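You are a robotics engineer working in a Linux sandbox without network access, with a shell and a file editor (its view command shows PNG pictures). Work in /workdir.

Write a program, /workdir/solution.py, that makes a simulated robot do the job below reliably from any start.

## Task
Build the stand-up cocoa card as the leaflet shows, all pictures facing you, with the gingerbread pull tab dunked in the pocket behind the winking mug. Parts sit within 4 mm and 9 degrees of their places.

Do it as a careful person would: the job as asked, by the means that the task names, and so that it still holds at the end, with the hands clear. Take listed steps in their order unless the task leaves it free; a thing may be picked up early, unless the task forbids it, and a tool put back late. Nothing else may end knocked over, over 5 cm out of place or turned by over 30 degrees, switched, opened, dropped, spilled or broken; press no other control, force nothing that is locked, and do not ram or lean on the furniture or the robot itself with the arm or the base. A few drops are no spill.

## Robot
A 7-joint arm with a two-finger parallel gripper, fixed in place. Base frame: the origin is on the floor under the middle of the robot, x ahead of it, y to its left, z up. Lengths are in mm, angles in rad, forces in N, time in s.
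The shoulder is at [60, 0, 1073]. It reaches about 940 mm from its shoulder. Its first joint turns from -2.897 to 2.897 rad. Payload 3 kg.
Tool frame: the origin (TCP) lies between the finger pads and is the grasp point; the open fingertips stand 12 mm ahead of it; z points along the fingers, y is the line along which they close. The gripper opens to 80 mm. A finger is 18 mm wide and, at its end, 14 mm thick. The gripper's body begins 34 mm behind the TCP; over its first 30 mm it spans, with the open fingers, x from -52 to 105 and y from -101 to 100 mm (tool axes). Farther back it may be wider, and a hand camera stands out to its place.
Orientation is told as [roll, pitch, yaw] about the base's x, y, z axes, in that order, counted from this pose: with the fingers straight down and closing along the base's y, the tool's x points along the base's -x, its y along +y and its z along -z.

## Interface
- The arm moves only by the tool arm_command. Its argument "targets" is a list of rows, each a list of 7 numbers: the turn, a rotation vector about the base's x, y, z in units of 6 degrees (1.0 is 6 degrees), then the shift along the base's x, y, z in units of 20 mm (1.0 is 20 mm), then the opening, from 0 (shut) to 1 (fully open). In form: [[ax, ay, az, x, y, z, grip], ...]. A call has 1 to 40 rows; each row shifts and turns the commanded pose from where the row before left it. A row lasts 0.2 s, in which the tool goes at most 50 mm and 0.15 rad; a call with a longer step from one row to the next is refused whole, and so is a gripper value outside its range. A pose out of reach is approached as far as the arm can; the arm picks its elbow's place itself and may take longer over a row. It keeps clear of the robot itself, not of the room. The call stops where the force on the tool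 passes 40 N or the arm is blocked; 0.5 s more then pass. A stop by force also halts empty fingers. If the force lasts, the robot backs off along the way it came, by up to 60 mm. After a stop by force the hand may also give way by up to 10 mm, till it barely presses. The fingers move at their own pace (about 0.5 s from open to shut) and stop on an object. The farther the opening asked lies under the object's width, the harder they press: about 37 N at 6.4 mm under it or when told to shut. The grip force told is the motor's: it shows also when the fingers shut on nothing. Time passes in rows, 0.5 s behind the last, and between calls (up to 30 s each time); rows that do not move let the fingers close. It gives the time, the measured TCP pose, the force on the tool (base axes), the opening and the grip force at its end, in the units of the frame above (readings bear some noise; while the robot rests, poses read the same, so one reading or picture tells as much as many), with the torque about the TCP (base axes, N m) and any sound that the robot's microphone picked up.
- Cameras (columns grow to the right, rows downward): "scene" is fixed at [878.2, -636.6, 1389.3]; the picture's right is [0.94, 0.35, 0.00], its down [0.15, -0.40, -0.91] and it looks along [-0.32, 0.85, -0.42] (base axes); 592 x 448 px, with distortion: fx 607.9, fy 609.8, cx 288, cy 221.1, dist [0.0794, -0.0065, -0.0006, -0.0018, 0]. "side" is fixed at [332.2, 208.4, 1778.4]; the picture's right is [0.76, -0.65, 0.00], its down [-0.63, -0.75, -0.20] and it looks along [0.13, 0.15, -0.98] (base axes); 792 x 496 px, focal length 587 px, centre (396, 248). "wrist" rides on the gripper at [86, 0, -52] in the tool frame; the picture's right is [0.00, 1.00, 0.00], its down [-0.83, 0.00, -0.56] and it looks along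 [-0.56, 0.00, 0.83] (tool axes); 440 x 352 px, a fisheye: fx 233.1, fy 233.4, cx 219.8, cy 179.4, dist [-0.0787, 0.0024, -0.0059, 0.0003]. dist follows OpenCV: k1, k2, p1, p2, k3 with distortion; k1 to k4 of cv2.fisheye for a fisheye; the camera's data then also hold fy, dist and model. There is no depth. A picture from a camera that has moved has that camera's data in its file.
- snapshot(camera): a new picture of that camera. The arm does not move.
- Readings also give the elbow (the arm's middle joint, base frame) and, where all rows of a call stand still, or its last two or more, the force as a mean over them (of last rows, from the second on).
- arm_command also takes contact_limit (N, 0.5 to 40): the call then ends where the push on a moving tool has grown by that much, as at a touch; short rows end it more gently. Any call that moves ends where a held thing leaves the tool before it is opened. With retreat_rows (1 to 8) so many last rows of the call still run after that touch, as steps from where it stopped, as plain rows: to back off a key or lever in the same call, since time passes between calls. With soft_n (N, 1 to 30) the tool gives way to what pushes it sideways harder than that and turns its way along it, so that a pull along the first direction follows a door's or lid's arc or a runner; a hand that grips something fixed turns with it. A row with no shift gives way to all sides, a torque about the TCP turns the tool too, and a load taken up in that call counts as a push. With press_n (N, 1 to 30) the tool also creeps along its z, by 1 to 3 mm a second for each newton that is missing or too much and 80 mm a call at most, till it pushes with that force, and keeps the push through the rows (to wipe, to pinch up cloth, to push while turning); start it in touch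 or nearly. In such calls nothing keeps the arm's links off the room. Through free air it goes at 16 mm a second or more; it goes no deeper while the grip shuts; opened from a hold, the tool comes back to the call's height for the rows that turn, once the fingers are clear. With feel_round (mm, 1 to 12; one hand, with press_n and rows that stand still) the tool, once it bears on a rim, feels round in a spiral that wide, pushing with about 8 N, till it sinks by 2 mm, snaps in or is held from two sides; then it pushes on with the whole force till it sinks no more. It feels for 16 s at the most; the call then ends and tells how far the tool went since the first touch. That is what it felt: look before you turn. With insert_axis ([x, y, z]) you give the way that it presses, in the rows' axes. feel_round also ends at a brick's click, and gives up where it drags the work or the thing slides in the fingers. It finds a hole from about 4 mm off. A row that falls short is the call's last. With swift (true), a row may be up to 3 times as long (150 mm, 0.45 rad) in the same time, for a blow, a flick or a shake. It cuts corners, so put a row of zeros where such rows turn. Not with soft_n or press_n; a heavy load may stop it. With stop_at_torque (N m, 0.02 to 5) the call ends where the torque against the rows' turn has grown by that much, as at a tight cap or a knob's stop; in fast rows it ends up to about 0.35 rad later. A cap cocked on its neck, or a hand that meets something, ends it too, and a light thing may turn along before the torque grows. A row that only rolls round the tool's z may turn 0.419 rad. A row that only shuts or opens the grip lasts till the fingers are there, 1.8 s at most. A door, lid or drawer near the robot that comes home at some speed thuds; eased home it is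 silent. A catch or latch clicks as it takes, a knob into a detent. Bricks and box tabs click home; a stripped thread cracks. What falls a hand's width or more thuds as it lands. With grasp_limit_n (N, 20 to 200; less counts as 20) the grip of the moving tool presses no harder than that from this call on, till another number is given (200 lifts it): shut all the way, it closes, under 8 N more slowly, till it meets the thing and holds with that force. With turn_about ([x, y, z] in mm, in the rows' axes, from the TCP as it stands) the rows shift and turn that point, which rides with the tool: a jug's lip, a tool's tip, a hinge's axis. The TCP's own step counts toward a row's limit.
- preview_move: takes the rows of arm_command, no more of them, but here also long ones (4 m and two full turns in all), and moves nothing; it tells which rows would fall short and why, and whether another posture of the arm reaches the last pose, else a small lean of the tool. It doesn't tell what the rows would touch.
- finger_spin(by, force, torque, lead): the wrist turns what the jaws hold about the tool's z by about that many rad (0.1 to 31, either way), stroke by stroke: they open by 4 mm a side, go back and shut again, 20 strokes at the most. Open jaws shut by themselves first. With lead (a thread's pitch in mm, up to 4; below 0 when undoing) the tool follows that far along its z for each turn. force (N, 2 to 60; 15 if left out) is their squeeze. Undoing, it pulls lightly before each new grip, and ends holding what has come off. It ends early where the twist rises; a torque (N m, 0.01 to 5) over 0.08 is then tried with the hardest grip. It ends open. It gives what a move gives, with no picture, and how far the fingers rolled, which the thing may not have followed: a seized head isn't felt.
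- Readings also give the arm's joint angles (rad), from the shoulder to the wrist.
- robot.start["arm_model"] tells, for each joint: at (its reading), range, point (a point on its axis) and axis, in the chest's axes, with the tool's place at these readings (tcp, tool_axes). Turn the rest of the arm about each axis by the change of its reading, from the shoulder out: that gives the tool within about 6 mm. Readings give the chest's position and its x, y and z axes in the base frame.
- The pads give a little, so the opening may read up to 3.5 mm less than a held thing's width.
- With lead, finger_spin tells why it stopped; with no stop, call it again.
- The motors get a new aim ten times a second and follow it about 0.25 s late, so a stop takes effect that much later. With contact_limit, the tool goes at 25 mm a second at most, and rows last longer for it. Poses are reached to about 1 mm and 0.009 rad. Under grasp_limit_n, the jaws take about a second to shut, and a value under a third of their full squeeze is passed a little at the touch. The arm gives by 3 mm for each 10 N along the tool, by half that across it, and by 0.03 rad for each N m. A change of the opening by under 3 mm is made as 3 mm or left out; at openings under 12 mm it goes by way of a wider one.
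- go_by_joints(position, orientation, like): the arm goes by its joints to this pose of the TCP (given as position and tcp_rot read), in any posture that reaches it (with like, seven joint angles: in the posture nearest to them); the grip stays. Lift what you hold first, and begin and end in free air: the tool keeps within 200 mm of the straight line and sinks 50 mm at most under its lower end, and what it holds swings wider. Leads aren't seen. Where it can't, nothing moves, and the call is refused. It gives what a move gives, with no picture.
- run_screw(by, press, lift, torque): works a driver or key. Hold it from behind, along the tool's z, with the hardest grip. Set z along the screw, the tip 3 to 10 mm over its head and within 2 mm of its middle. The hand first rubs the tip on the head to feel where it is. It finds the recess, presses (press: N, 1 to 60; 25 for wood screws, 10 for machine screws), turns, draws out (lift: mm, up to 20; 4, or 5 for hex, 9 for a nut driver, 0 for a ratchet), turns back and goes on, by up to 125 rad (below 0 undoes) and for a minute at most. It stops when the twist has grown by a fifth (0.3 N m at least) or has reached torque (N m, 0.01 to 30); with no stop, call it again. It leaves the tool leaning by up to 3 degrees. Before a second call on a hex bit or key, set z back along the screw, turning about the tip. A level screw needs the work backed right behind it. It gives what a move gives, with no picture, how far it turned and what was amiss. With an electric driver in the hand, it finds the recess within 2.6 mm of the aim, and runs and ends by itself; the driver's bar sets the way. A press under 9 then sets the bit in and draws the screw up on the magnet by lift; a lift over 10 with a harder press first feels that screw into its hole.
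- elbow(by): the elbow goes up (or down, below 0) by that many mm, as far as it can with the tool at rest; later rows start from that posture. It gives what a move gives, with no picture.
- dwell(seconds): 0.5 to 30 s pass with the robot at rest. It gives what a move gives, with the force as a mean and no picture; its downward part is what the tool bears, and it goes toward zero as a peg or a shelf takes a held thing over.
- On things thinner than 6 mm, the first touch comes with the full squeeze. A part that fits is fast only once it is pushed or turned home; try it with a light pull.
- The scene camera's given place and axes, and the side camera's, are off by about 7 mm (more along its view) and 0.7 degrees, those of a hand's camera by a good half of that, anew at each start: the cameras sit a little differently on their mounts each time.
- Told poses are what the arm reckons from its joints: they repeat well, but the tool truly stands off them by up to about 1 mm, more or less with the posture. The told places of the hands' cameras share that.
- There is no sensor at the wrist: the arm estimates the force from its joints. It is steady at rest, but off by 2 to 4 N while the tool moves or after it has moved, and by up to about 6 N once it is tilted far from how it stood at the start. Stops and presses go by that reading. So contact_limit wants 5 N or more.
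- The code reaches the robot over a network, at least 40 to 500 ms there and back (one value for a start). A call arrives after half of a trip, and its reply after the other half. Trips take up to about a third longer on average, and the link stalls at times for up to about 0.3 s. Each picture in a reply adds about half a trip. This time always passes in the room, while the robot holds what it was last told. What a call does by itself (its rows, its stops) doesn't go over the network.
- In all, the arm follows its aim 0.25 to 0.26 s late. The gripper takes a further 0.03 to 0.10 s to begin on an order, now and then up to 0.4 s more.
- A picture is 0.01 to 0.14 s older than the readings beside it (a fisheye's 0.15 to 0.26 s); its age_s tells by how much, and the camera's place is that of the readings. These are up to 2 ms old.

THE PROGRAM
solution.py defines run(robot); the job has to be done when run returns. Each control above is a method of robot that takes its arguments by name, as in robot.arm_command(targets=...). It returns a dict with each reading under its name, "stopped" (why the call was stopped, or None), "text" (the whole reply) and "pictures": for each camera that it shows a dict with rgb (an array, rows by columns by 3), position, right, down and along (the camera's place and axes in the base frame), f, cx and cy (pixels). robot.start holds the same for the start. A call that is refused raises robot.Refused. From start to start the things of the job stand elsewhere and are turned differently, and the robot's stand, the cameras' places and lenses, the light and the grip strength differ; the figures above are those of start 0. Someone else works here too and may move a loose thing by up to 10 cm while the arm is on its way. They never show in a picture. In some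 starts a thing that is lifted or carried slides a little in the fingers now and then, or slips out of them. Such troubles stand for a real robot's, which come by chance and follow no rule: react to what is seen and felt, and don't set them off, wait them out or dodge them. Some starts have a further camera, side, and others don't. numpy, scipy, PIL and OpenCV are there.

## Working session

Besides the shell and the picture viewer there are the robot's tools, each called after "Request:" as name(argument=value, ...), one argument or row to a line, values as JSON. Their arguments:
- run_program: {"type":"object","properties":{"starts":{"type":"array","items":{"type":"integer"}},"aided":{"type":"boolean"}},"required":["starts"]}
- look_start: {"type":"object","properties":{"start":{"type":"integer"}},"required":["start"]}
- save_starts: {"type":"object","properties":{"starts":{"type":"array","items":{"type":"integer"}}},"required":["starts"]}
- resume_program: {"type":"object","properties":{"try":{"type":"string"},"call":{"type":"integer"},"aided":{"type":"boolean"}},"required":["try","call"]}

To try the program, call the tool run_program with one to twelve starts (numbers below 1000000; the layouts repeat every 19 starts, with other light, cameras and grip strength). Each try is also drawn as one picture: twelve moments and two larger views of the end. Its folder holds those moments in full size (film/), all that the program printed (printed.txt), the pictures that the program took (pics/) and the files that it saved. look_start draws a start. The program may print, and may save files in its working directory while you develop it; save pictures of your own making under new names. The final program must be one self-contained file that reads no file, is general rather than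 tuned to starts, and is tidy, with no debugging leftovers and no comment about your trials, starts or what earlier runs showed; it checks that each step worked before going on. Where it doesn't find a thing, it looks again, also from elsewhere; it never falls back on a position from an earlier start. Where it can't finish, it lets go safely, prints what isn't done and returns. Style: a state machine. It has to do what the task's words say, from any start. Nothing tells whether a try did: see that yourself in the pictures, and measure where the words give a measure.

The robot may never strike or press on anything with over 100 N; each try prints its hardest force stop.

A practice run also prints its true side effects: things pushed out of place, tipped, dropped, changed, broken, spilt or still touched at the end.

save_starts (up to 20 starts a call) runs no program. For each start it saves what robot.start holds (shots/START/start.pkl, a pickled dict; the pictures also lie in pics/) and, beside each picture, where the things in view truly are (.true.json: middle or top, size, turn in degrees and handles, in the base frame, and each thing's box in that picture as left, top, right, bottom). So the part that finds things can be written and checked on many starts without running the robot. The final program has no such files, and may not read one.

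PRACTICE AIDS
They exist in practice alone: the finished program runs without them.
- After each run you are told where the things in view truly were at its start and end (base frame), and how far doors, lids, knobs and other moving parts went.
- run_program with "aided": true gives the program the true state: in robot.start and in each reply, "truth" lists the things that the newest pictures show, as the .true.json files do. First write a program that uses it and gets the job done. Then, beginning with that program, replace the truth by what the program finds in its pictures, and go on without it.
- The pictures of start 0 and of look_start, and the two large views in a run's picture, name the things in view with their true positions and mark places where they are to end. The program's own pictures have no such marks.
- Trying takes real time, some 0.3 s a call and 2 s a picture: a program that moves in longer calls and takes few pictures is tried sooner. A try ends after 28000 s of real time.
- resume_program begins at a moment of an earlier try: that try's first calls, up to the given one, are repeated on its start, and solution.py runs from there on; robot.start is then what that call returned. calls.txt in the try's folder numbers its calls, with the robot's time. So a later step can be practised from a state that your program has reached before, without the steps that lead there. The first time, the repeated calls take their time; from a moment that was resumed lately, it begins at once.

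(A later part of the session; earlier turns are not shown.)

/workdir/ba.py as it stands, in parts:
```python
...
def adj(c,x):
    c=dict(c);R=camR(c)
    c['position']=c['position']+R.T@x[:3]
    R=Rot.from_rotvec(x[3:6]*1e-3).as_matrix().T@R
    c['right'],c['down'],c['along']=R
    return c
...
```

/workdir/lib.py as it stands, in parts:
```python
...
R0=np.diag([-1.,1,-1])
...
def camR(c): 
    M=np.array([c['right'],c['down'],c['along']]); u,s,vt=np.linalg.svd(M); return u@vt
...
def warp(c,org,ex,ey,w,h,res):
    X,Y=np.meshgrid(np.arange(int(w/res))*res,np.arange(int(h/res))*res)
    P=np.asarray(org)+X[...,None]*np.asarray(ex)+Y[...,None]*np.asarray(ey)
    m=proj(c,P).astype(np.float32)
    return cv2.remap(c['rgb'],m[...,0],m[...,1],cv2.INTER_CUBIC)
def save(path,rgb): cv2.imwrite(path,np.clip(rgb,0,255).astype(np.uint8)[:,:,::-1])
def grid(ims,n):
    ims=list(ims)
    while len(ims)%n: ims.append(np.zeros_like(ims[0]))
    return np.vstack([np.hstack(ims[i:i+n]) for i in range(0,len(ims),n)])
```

View /workdir/v/a.png

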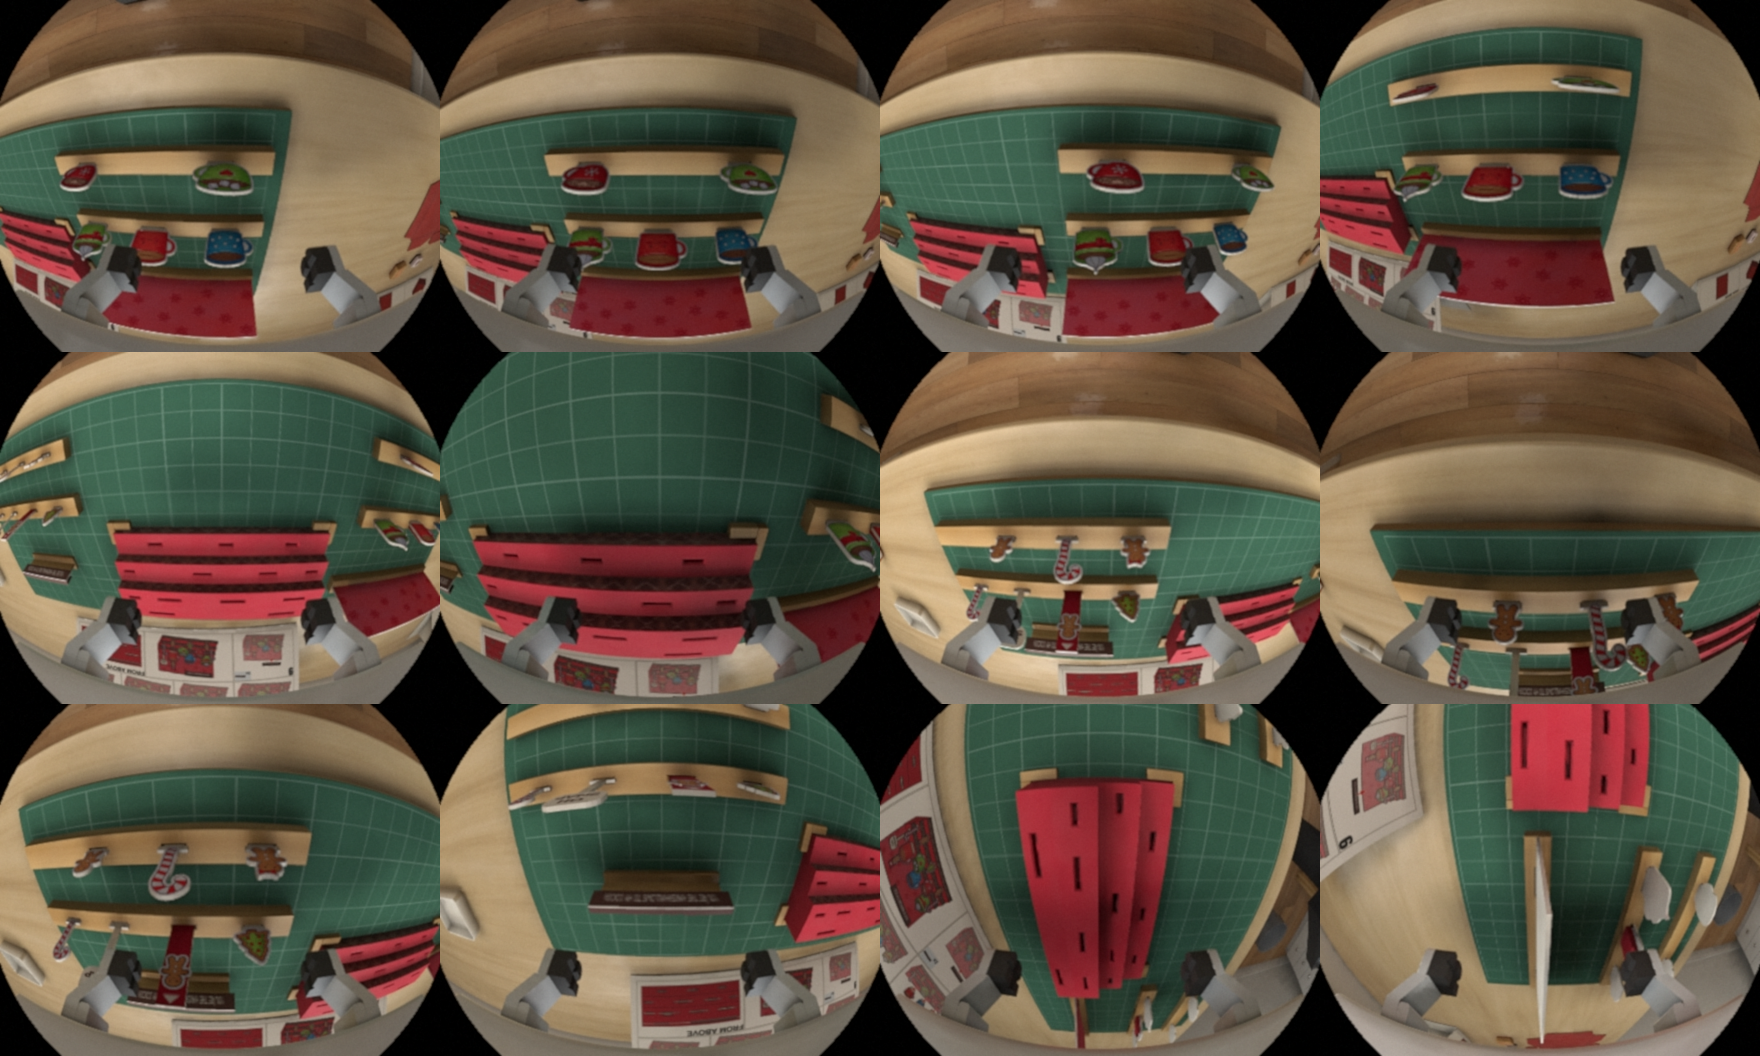

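```bash
cd /workdir && python3 -c "
from lib import *
L=pickle.load(open('runs/005_start0/log.pkl','rb'))
save('v/a.png',grid([L[k][1]['rgb'] for k in (2,4,7,8,10,42,43,67,78,88,92,95,96,98,101,102)],4))
"; ls runs/005_start0; cat runs/005_start0/printed.txt | cut -c1-190 | tail -60
```

```text
calls.txt
film
film.png
log.pkl
pics
printed.txt
solution.py
 438.6 down     [-260.   29.  103.] err [ 0.42 -0.03 -0.8 ] [ 0.   -0.11  0.1 ] F [ 1.48 -0.07  1.7 ] w 22.0 0.1 None []
 439.7 in       [-260.   32.  103.] err [ 0.35 -0.84 -0.4 ] [ 0.   -0.11  0.1 ] F [ 0.71 -0.28  0.4 ] w 22.0 0.0 None []
 440.8 fine     [-260.35   32.84  103.4 ] err [ 0.99 -0.69 -1.1 ] [ 0.   -0.23  0.21] F [ 0.99 -0.14  0.1 ] w 22.0 0.1 None []
      left [-0.64 -0.15  0.7 ]
 441.9 fine     [-260.99   32.69  104.1 ] err [ 0.63 -0.25 -0.8 ] [ 0.   -0.34  0.31] F [-0.28 -0.42  0.2 ] w 22.0 0.1 None []
      left [ 0.35 -0.43 -0.3 ]
 443.0 fine     [-260.63   32.25  103.8 ] err [ 0.63 -0.59 -0.6 ] [ 0.   -0.46  0.41] F [-0.07 -0.78 -0.2 ] w 22.0 0.1 None []
      left [ 0.    0.34 -0.2 ]
 446.4 shut     [-260.63   32.25  103.8 ] err [ 0.91  0.4  -0.6 ] [ 0.11 -0.34  0.3 ] F [0.71 0.71 1.  ] w 1.9 22.5 None []
   TRUE snowflake backdrop [-259.79   33.85   54.  ] -45.0 1 [  4. 105.]
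 448.5 lift     [-260.63   32.25  117.8 ] err [ 0.35 -0.31 -0.3 ] [ 0.   -0.34  0.3 ] F [ 0.14  0.57 -0.1 ] w 1.9 22.8 None []
 450.2 lift     [-260.   32.  234.] err [ 0.99 -0.91 -1.9 ] [-0.17  0.   -0.01] F [ 0.35 -0.21  0.4 ] w 1.6 21.8 None []
   TRUE snowflake backdrop [-258.38   31.02  180.  ] -45.0 0 [129. 230.]
 453.3 carry    [  0.   42.5 234. ] err [ 1.06 -0.66 -0.9 ] [-0.17 -0.17  0.1 ] F [ 0.92 -0.78  1.2 ] w 1.6 22.4 None []
 455.6 hover    [  0.   42.5 147. ] err [ 1.49 -0.66 -0.9 ] [-0.17 -0.29  0.1 ] F [ 1.27 -0.85  0.7 ] w 1.6 21.3 None []
 456.7 fine     [ -1.49  43.16 147.9 ] err [ 1.35 -0.54 -0.6 ] [-0.17 -0.11  0.21] F [1.98 0.42 0.3 ] w 1.6 21.5 None []
      left [ 0.14 -0.12 -0.3 ]
 457.8 fine     [ -1.35  43.04 147.6 ] err [ 1.14 -0.5  -0.4 ] [-0.17  0.06  0.31] F [2.05 0.35 0.3 ] w 1.6 22.0 None []
      left [ 0.21 -0.05 -0.2 ]
   TRUE snowflake backdrop [-0.28 43.04 93.  ] -45.0 0 [ 42. 145.]
 460.6 insert   [ -1.35  43.04 132.1 ] err [1.28 0.07 4.8 ] [-0.17  0.06  0.31] F [ 0.64 -0.07  0.7 ] w 1.6 21.9 stopped in row 6: the force on the tool changed by as much as was asked; the 
   TRUE snowflake backdrop [-0.28 43.04 83.  ] -45.0 0 [ 32. 134.]
 463.1 open     [ -0.07  43.11 136.9 ] err [-0.28 -1.13  0.  ] [0. 0. 0.] F [0.42 0.14 0.7 ] w 13.6 0.0 None []
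 464.6 off      [ -0.07  43.11 158.9 ] err [-0.49 -1.06 -0.5 ] [0. 0. 0.] F [ 1.27 -0.42  0.6 ] w 13.6 0.1 None []
   TRUE snowflake backdrop [-0.28 47.28 83.  ] -45.0 6 [ 33. 134.]
 466.4 up       [  0.   42.5 165. ] err [-0.42 -0.45 -0.8 ] [-0.12 -0.17 -0.3 ] F [ 0.64 -0.07  0.2 ] w 13.6 0.0 None []
 467.6 look     [-30.  42. 175.] err [-0.19 -1.29 -0.1 ] [-0.12 -0.29 -0.41] F [-0.21 -0.78  0.  ] w 21.7 0.1 None []
 469.6 look     [-52.  42. 160.] err [-0.18 -0.8  -0.4 ] [-0.17 -0.29 -0.3 ] F [1.34 0.35 0.8 ] w 21.7 0.0 None []
 471.9 look     [ 30.  42. 160.] err [ 0.2  -1.01 -0.4 ] [-0.12 -0.17 -0.41] F [-0.42  0.71  0.2 ] w 21.7 0.1 None []
 474.7 over     [250.   5. 165.] err [-0.39 -0.99 -0.9 ] [-0.11 -0.11 -0.3 ] F [-0.14  0.85  0.4 ] w 21.7 0.1 None []
 476.4 hover    [250.   5.  62.] err [ 0.03 -1.27 -0.6 ] [-0.12 -0.29 -0.3 ] F [ 0.49 -0.21  0.7 ] w 21.7 0.1 None []
 478.9 down     [250.   5.  42.] err [ 0.03 -1.13 -0.3 ] [-0.17 -0.29 -0.3 ] F [0.64 1.2  0.4 ] w 21.7 0.2 None []
 480.2 fine     [249.97   6.13  42.3 ] err [-0.14 -1.35 -0.3 ] [-0.06 -0.11 -0.19] F [0.71 0.28 0.2 ] w 21.7 0.1 None []
      left [0.18 0.21 0.  ]
 481.3 fine     [250.14   6.35  42.3 ] err [-0.46 -1.56 -0.3 ] [0.06 0.06 0.02] F [0.85 0.28 0.3 ] w 21.7 0.0 None []
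      left [0.32 0.21 0.  ]
 482.4 fine     [250.46   6.56  42.3 ] err [ 0.35 -0.92 -0.4 ] [-0.   -0.23 -0.27] F [ 0.57  0.99 -0.5 ] w 21.7 0.1 None []
      left [-0.81 -0.64  0.1 ]
 485.3 shut     [250.46   6.56  42.3 ] err [ 0.21 -0.92 -0.4 ] [-0.12 -0.23 -0.27] F [ 0.07  1.06 -0.3 ] w 6.5 23.2 None []
 488.0 lift     [250.   5.  70.] err [-0.32 -0.64 -0.8 ] [-0.17 -0.29 -0.3 ] F [0.14 0.14 0.7 ] w 6.5 23.5 None []
   TRUE folded greeting banner [250.03   4.86  60.  ] -45.0 1 [50. 70.]
 490.3 lift     [250.   5. 175.] err [-0.25 -1.41 -1.2 ] [-0.17 -0.29 -0.3 ] F [ 0.07 -1.63 -1.  ] w 6.2 23.2 None []
 493.0 carry    [-52.   42.5 175. ] err [ 0.67 -0.87 -1.2 ] [-0.23 -0.4  -0.41] F [ 0.35 -1.77 -0.7 ] w 6.2 23.4 None []
 494.3 hover    [-52.   42.5 162. ] err [-0.32 -0.87 -0.2 ] [-0.12 -0.29 -0.3 ] F [-0.    0.42 -0.2 ] w 6.2 23.2 None []
   TRUE gingerbread man cutout [-70.99 -37.57  24.  ] -45.0 0 [ 5. 44.]
   TRUE tree biscuit cutout [ -1.7  -37.57  27.  ] -45.0 0 [ 5. 49.]
   TRUE gingerbread girl cutout [ 69.02 -37.57  26.  ] -45.0 0 [ 5. 47.]
   TRUE candy cane cutout [98.01 -9.99 47.  ] -45.0 0 [18. 76.]
   TRUE snowflake cup cutout [-47.66 -11.41  44.  ] -45.0 0 [18. 69.]
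   TRUE marshmallow cup cutout [ 19.52 -10.7   44.  ] -45.0 0 [18. 69.]
   TRUE candy cane cutout [-98.57 -11.41  47.  ] -44.0 0 [18. 76.]
   TRUE cream topped mug cutout [-83.01  15.46  65.  ] -45.0 0 [33. 98.]
   TRUE dotted mug cutout [-14.42  16.17  61.  ] -45.0 0 [33. 89.]
   TRUE winking mug cutout [52.04 20.41 61.  ] -45.0 3 [32. 90.]
   TRUE speech bubble cutout [97.3  16.17 72.  ] -45.0 0 [ 33. 112.]
   TRUE gingerbread pull tab [55.58 23.95 88.  ] -45.0 4 [ 48. 128.]
   TRUE snowflake backdrop [-0.28 47.28 83.  ] -45.0 6 [ 33. 134.]
   TRUE folded greeting banner [-52.61  41.63 150.  ] -45.0 0 [140. 160.]
   TRUE stepped card base [ 0.43 -0.09 21.  ] -45.0 0 [ 0. 42.]
   TRUE green project board [  0.43 -39.69  14.  ] -45.0 0 [-11.  40.]
```

View /workdir/v/a.png

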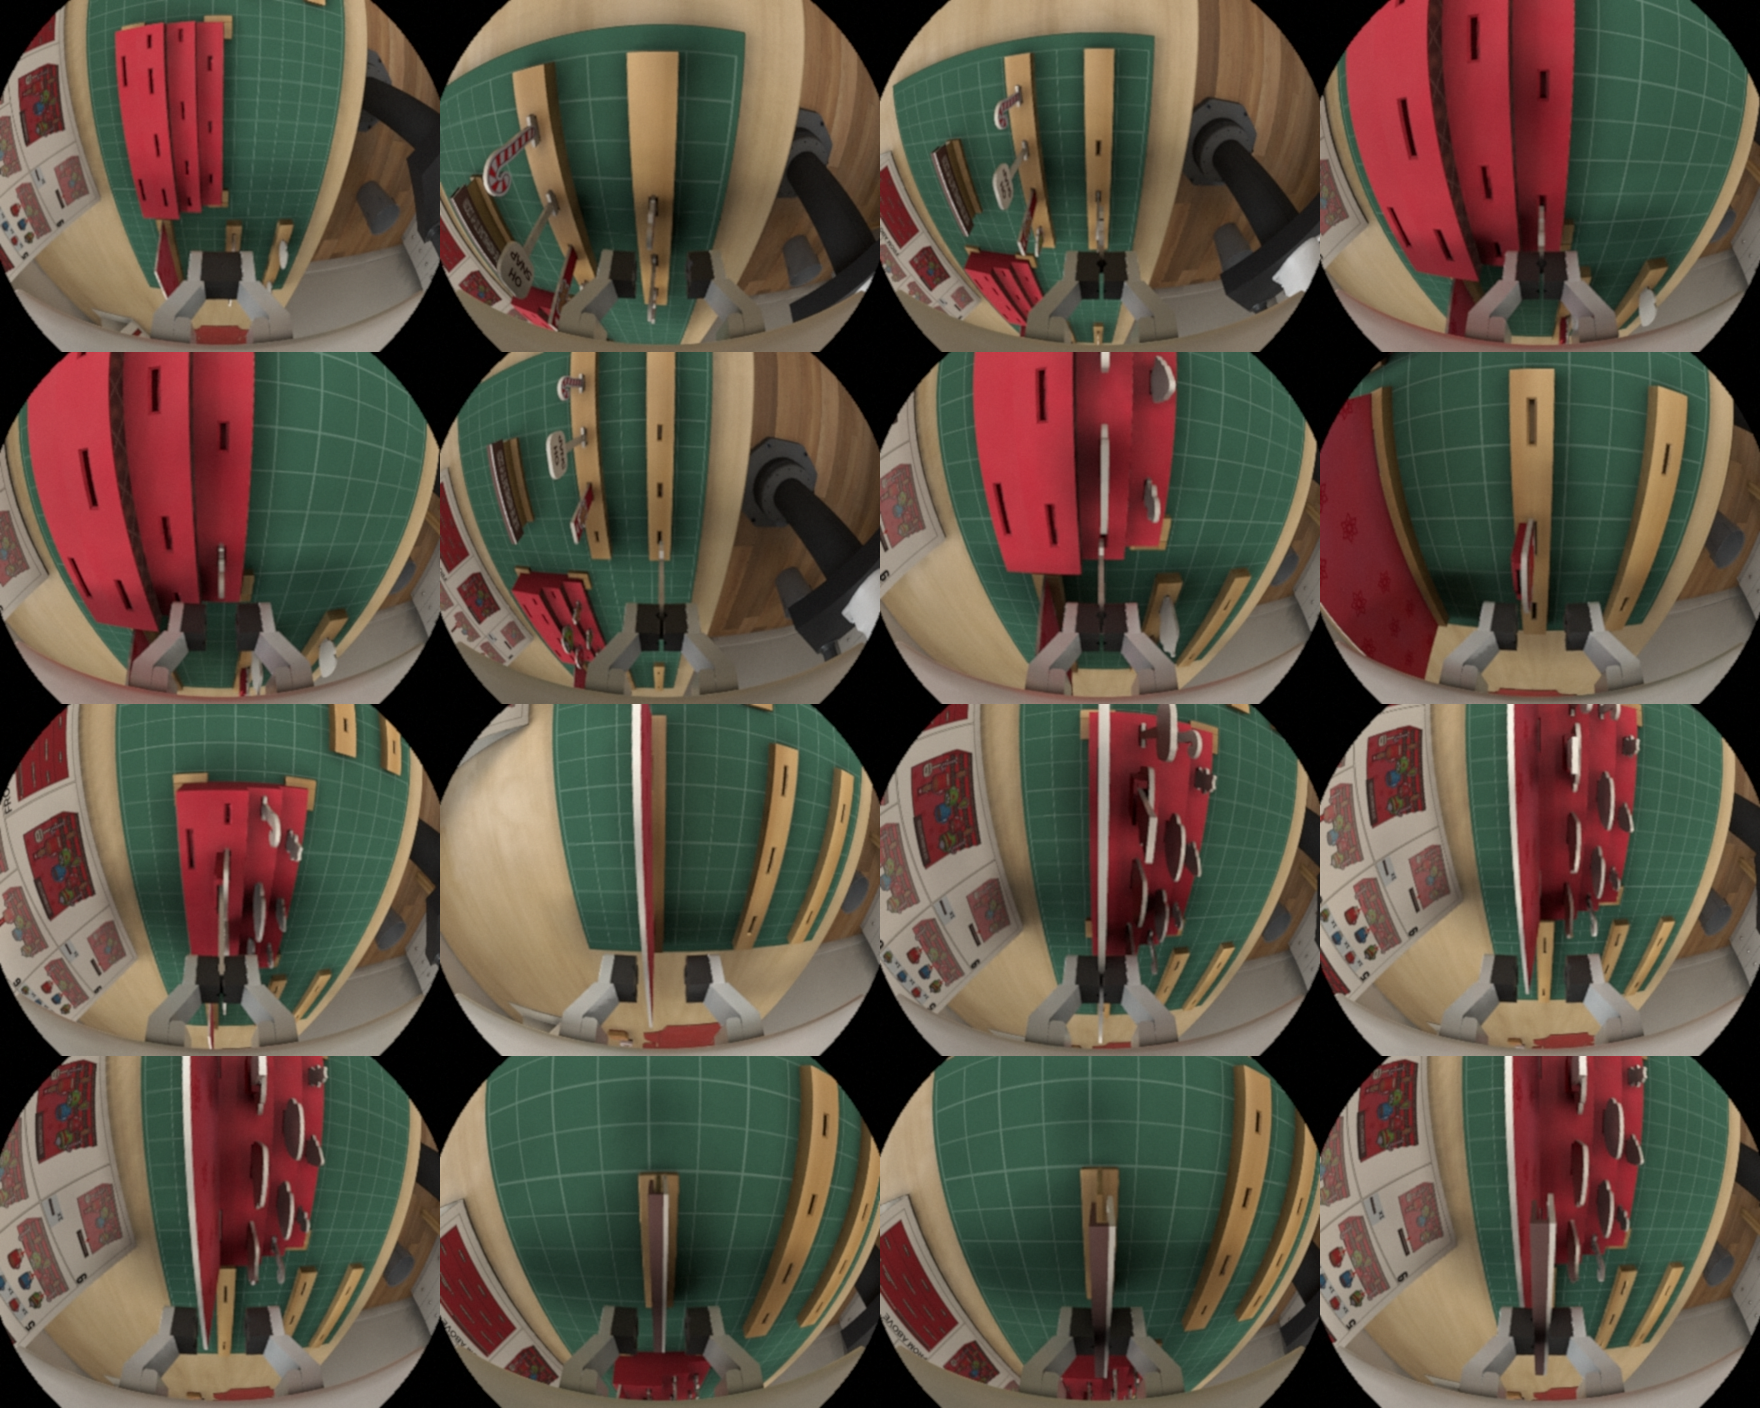

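```bash
cd /workdir && python3 t4.py | cut -c1-200
```

```text
-72 -38 6:(-71.4 -37.7 l12.7 w4.4 du-20 dv99) 18:(-72.0 -37.7 l12.1 w4.3 du-108 dv-39)
-4 -38 6:(-4.4 -38.0 l15.2 w3.7 du47 dv99) 7:(-4.5 -35.8 l14.7 w7.8 du-54 dv99) 17:(-4.8 -35.6 l14.2 w7.4 du-119 dv-38) 18:(-3.7 -37.6 l13.0 w3.2 du-40 dv-39)
68 -38 7:(68.0 -36.5 l15.5 w7.3 du17 dv99) 17:(67.8 -37.6 l15.7 w3.3 du-47 dv-38)
-98 -11 18:(-94.7 -7.8 l16.6 w7.1 du-134 dv-12)
-48 -11 6:(-48.2 -11.5 l19.8 w3.3 du3 dv126) 18:(-47.5 -10.6 l18.3 w3.2 du-84 dv-12)
20 -11 7:(20.2 -9.2 l19.3 w7.8 du-30 dv126) 17:(18.9 -10.5 l19.8 w4.0 du-95 dv-11) 18:(20.0 -10.9 l18.8 w3.1 du-16 dv-12)
99 -11 16:(119.5 -11.0 l9.0 w12.0 du-37 dv-11) 17:(99.8 -10.9 l12.7 w3.1 du-16 dv-11)
-80 16 18:(-78.6 16.4 l22.8 w3.8 du-116 dv14)
-12 16 17:(-11.3 16.4 l24.9 w3.7 du-127 dv15) 18:(-11.5 15.8 l24.9 w2.8 du-48 dv14)
56 16 7:(55.8 15.7 l25.9 w4.8 du5 dv153) 16:(55.9 16.2 l24.8 w3.4 du-80 dv15) 17:(56.1 15.7 l25.7 w3.2 du-59 dv15)
97 16 16:(118.5 15.9 l7.0 w12.0 du-39 dv15) 17:(118.1 15.9 l7.7 w12.0 du-18 dv15)
-70 42
70 42 16:(69.4 42.6 l31.6 w3.3 du-66 dv41) 17:(70.4 42.4 l30.4 w3.0 du-45 dv41)
```

View /workdir/v/a.png

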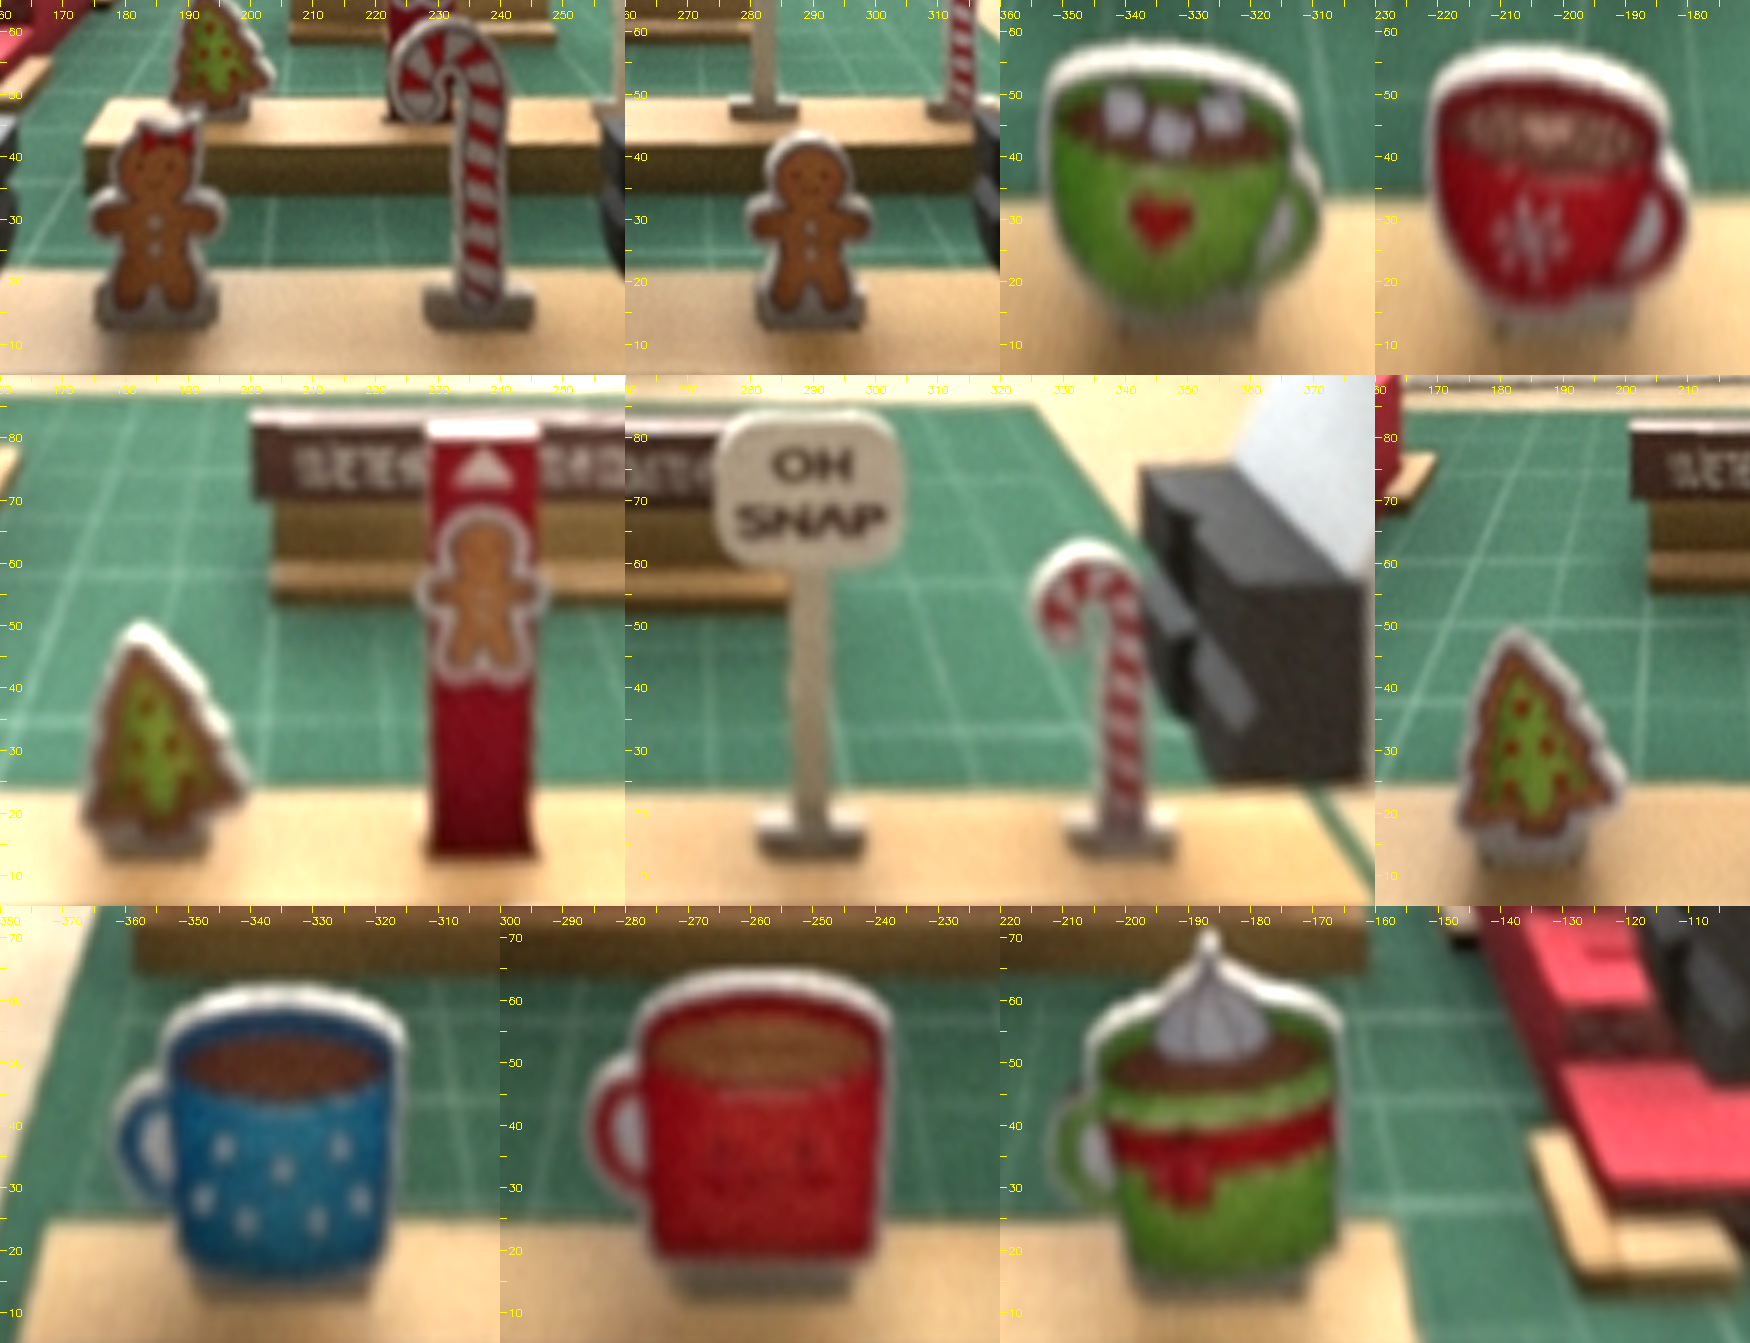

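```bash
cd /workdir && python3 -c "
from lib import *
import glob
for s in range(19):
    st=pickle.load(open(f'shots/{s}/start.pkl','rb'))
    T=json.load(open(glob.glob(f'shots/{s}/pics/*scene.true.json')[0]))['things']
    b=[t for t in T if 'base' in t['name']][0]
    print(s,st['chest position'],np.array(st['arm_model'][1]['point'] if isinstance(st['arm_model'],list) else st['arm_model']['joints'][1]['point']),st['position'],st['tcp_rot'],b['centre'],list(st['pictures']),len(T))
print(st['arm_model']); print(list(st))
print([t['name'] for t in T])
"
```

```text
Traceback (most recent call last):
  File "<string>", line 7, in <module>
    b=[t for t in T if 'base' in t['name']][0]
      ~~~~~~~~~~~~~~~~~~~~~~~~~~~~~~~~~~~~~^^^
IndexError: list index out of range
```

```bash
cd /workdir && python3 -c "
from lib import *
import glob
for s in range(19):
    st=pickle.load(open(f'shots/{s}/start.pkl','rb'))
    T={}
    for f in glob.glob(f'shots/{s}/pics/*.true.json'):
        for t in json.load(open(f))['things']: T[t['name']]=t
    b=[t['centre'] for t in T.values() if 'base' in t['name']]
    print(s,st['chest position'],st['position'],st['tcp_rot'],b,list(st['pictures']),len(T))
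print(st['arm_model']); print(list(st))
print(list(T))
"
```

```text
0 [0.1, 0.1, 1072.8] [132.2, 385.4, 1011.0] [0.0, 0.0, 0.0] [] ['scene', 'wrist', 'side'] 13
1 [0.1, -0.0, 1073.0] [278.1, 458.1, 1003.2] [-0.002, 0.0, -0.002] [] ['scene', 'wrist', 'side'] 14
2 [0.0, 0.1, 1073.1] [435.9, 81.2, 997.4] [0.0, -0.002, 0.002] [] ['scene', 'wrist', 'side'] 13
3 [-0.1, -0.1, 1072.8] [534.3, -19.7, 1068.2] [0.0, -0.002, -0.002] [] ['scene', 'wrist', 'side'] 13
4 [-0.1, 0.1, 1073.0] [407.0, 225.4, 1034.4] [0.0, 0.0, 0.0] [[665.0, 339.0, 762.0]] ['scene', 'wrist', 'side'] 15
5 [0.2, -0.1, 1073.3] [183.4, 420.9, 1094.0] [0.0, 0.0, 0.0] [] ['scene', 'wrist', 'side'] 13
6 [-0.2, 0.1, 1073.1] [412.3, 250.7, 1009.1] [0.0, 0.0, 0.0] [[559.0, 445.0, 762.0]] ['scene', 'wrist', 'side'] 15
7 [0.1, -0.0, 1073.0] [423.0, 211.7, 1047.0] [0.0, 0.0, 0.0] [[629.0, 445.0, 762.0]] ['scene', 'wrist', 'side'] 15
8 [-0.0, 0.0, 1072.8] [471.5, 112.2, 1042.2] [0.0, 0.0, 0.002] [[559.0, 375.0, 762.0]] ['scene', 'wrist', 'side'] 15
9 [-0.1, 0.1, 1072.9] [487.5, 43.9, 1033.9] [0.0, 0.0, 0.0] [] ['scene', 'wrist', 'side'] 13
10 [-0.1, -0.2, 1073.2] [457.6, -108.7, 1015.5] [0.0, 0.0, 0.0] [] ['scene', 'wrist', 'side'] 13
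11 [-0.0, -0.0, 1073.1] [383.5, 317.4, 1066.4] [0.001, -0.002, 0.002] [[559.0, 304.0, 762.0]] ['scene', 'wrist', 'side'] 15
12 [0.1, 0.0, 1073.0] [173.1, 401.0, 1073.4] [-0.002, 0.0, 0.0] [] ['scene', 'wrist', 'side'] 13
13 [0.0, -0.0, 1072.9] [463.8, 307.9, 1089.2] [0.0, 0.0, 0.0] [[594.0, 269.0, 762.0]] ['scene', 'wrist', 'side'] 15
14 [-0.1, 0.1, 1073.1] [482.4, 50.2, 1004.7] [0.0, 0.002, 0.0] [[559.0, 375.0, 762.0]] ['scene', 'wrist', 'side'] 15
15 [-0.1, -0.1, 1073.1] [518.8, -95.0, 998.6] [0.0, 0.0, 0.0] [] ['scene', 'wrist', 'side'] 13
16 [0.2, 0.1, 1073.1] [480.7, 62.8, 992.6] [-0.002, 0.0, 0.005] [] ['scene', 'wrist', 'side'] 13
17 [0.0, 0.0, 1073.1] [409.0, 382.5, 1023.7] [0.0, 0.0, 0.0] [[665.0, 410.0, 762.0]] ['scene', 'wrist', 'side'] 14
18 [0.0, -0.2, 1073.1] [534.2, 37.6, 1068.3] [0.0, 0.002, 0.0] [] ['scene', 'wrist', 'side'] 13
{'at': [0.07103, -0.20944, 0.0075, 2.31274, 0.00227, 1.03917, 0.07679], 'range': [[-2.86234, 2.86234], [-1.72788, 1.72788], [-2.86234, 2.86234], [0.10472, 3.03687], [-2.86234, 2.86234], [-0.57596, 3.12414], [-3.64774, 2.07694]], 'point': [[60.0, 0.0, 0.0], [60.0, 0.0, 0.0], [-5.5, -4.7, 309.1], [74.9, 1.7, 326.2], [446.5, 30.6, 202.4], [446.5, 30.6, 202.4], [534.2, 37.5, 95.3]], 'axis': [[0.0, 0.0, 1.0], [-0.071, 0.9975, 0.0], [-0.2074, -0.0148, 0.9782], [-0.0782, 0.9969, -0.0015], [0.859, 0.0666, -0.5077], [-0.0771, 0.997, 0.0005], [-0.0009, 0.0004, -1.0]], 'slides': [False, False, False, False, False, False, False], 'tcp': [534.1, 37.5, -4.7], 'tool_axes': [[-1.0, -0.0003, 0.0009], [-0.0003, 1.0, 0.0004], [-0.0009, 0.0004, -1.0]]}
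['stopped', 'text', 't', 'position', 'tcp_rot', 'contact_force', 'wrist_torque', 'width', 'finger_force', 'joint angles', 'elbow', 'chest position', 'chest axes', 'pictures', 'arm_model']
['gingerbread man cutout', 'tree biscuit cutout', 'gingerbread girl cutout', 'candy cane cutout', 'snowflake cup cutout', 'marshmallow cup cutout', 'cream topped mug cutout', 'dotted mug cutout', 'winking mug cutout', 'speech bubble cutout', 'gingerbread pull tab', 'snowflake backdrop', 'folded greeting banner']
```

```bash
cd /workdir && time python3 ba.py 2>&1 | head -9; python3 -c "
from lib import *
import ba
L=pickle.load(open('runs/005_start0/log.pkl','rb'))
c=L[2][1]; print({k:v for k,v in c.items() if k!='rgb'}); print(L[2][2])
"
```

```text
6 12497 0.16328802944966125 [-0.29 -0.37 -0.49  3.96 -1.7  -4.99 -0.37  0.01  0.1   1.  ] [ 0.  0. -0. -0.]
4 12645 0.14697851536447826 [-0.28 -0.43 -0.59  3.85 -1.78 -4.44 -0.31 -0.04  0.18  0.44] [ 0.  0. -0.  0.]
3 12827 0.14189639550396455 [-0.28 -0.44 -0.6   3.76 -1.73 -4.4  -0.32 -0.03  0.2   0.46] [ 0.  0. -0.  0.]
2 13128 0.1381448998590573 [-0.31 -0.49 -0.59  3.63 -1.67 -4.4  -0.32 -0.    0.19  0.53] [ 0.  0. -0. -0.]
2 13114 0.1322572658864658 [-0.32 -0.74 -1.09  3.29  1.03 -4.14 -0.31 -0.01  0.06  0.41] [ 0.8   0.58 -0.14 -2.1 ]
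{'bl': -114.88, 'br': 114.19, 'v0': -51.17, 'v1': -24.56, 'v2': 2.38, 'v3': 51.27, 'z1': 14.11, 'z2': 27.99, 'z3': 41.95, 'rw': 11.28, 'rz': 12.99, 'LL': -375.23, 'LR': -154.97, 'RL': 154.37, 'RR': 374.83, 'r1': -149.64, 'r2': -69.85, 'r3': 28.89, 'r4': -149.69, 'r5': -84.79, 'BL': -369.99, 'BR': -149.99, 'ml': -389.4, 'mr': 388.9, 'mf': -194.48, 'mb': 114.37, 'hl': 199.91, 'hr': 299.79, 'hv': 5.36, 'hw': 10.16, 'hz': 5.41, 'r3w': 7.79, 'r3z': 17.05}
[0.15 1.45 2.12 0.82 1.15 0.45 0.13 0.12 2.56 0.45]
[[-0.19 -0.35  0.15  0.48 -0.2  -0.25]
 [ 0.06 -0.2  -0.02  0.24  0.16 -0.21]
{'position': array([549.3, 384.4, 992.5]), 'right': array([-0.71, -0.71, -0.  ]), 'down': array([-0.59,  0.58,  0.56]), 'along': array([-0.4 ,  0.4 , -0.83]), 'f': 233.1, 'cx': 219.8, 'cy': 179.4, 'fy': 233.4, 'dist': array([-0.08,  0.  , -0.01,  0.  ]), 'model': 'fisheye', 'age_s': 0.199}
{'stopped': None, 'text': "t: 11.9\nposition: [488.5, 444.8, 940.7]\ntcp_rot: [-0.002, -0.002, 2.358]\ncontact_force: [-0.4, 0.2, 0.6]\nmean force: [-0.42, 0.32, 0.64]\nwrist_torque: [-0.05, -0.04, -0.01]\nwidth: 0.0\nfinger_force: 28.7\njoint angles: [1.08, 0.37, -0.295, 1.939, 0.143, 0.85, -1.648]\nelbow: [170.0, 154.1, 1339.0]\njoints allow a turn about the tool's z of: [4.189, -2.094]\nchest position: [0.1, 0.1, 1072.8]\nchest axes: [[1.0, 0.0, 0.0], [0.0, 1.0, 0.0], [0.0, 0.0, 1.0]]", 't': 11.9, 'position': [488.5, 444.8, 940.7], 'tcp_rot': [-0.002, -0.002, 2.358], 'contact_force': [-0.4, 0.2, 0.6], 'mean force': [-0.42, 0.32, 0.64], 'wrist_torque': [-0.05, -0.04, -0.01], 'width': 0.0, 'finger_force': 28.7, 'joint angles': [1.08, 0.37, -0.295, 1.939, 0.143, 0.85, -1.648], 'elbow': [170.0, 154.1, 1339.0], "joints allow a turn about the tool's z of": [4.189, -2.094], 'chest position': [0.1, 0.1, 1072.8], 'chest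 axes': [[1.0, 0.0, 0.0], [0.0, 1.0, 0.0], [0.0, 0.0, 1.0]]}
real	0m21.584s
user	0m21.907s
sys	0m0.506s
```

```bash
cd /workdir && cat > t7.py <<'E'
from lib import *
import ba
L=pickle.load(open('runs/005_start0/log.pkl','rb'))
ims=[]
for k in (2,3,1,0):
    c=ba.adj(L[k][1],np.array([-0.31,-0.49,-0.59,3.63,-1.67,-4.4])); r=L[k][2]
    R=Rot.from_euler('xyz',r['tcp_rot']).as_matrix()@R0; p=np.array(r['position'])
    print(r['width'],(c['position']-p)@R,camR(c)@R)
    c=dict(c);c['position']=(c['position']-p)@R
    for q in('right','down','along'):c[q]=c[q]@R
    res=.1
    im=np.clip(warp(c,[9,-80,20],[0,1,0],[0,0,-1],160,60,res)*1.6,0,255).astype(np.uint8)
    for y in range(-80,81,10):
        x=int((y+80)/res);cv2.line(im,(x,0),(x,10),(255,255,0),1);cv2.putText(im,str(y),(x-10,24),0,.45,(255,255,0),1)
    for z in range(-35,21,5):
        y=int((20-z)/res);cv2.line(im,(0,y),(10,y),(255,255,0),1);cv2.putText(im,str(z),(12,y+4),0,.45,(255,255,0),1)
    ims.append(im)
save('v/a.png',np.vstack([ims[0],ims[1],ims[3]]))
E
python3 t7.py
```

```text
0.0 [ 86.33  -0.54 -52.18] [[ 0.    1.    0.  ]
 [-0.83  0.01 -0.56]
 [-0.56 -0.    0.83]]
20.1 [ 86.33  -0.54 -52.18] [[ 0.    1.    0.  ]
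 [-0.83  0.01 -0.56]
 [-0.56 -0.    0.83]]
39.7 [ 86.33  -0.54 -52.18] [[ 0.    1.    0.  ]
 [-0.83  0.01 -0.56]
 [-0.56 -0.    0.83]]
79.7 [ 86.33  -0.54 -52.18] [[ 0.    1.    0.  ]
 [-0.83  0.01 -0.56]
 [-0.56 -0.    0.83]]
```

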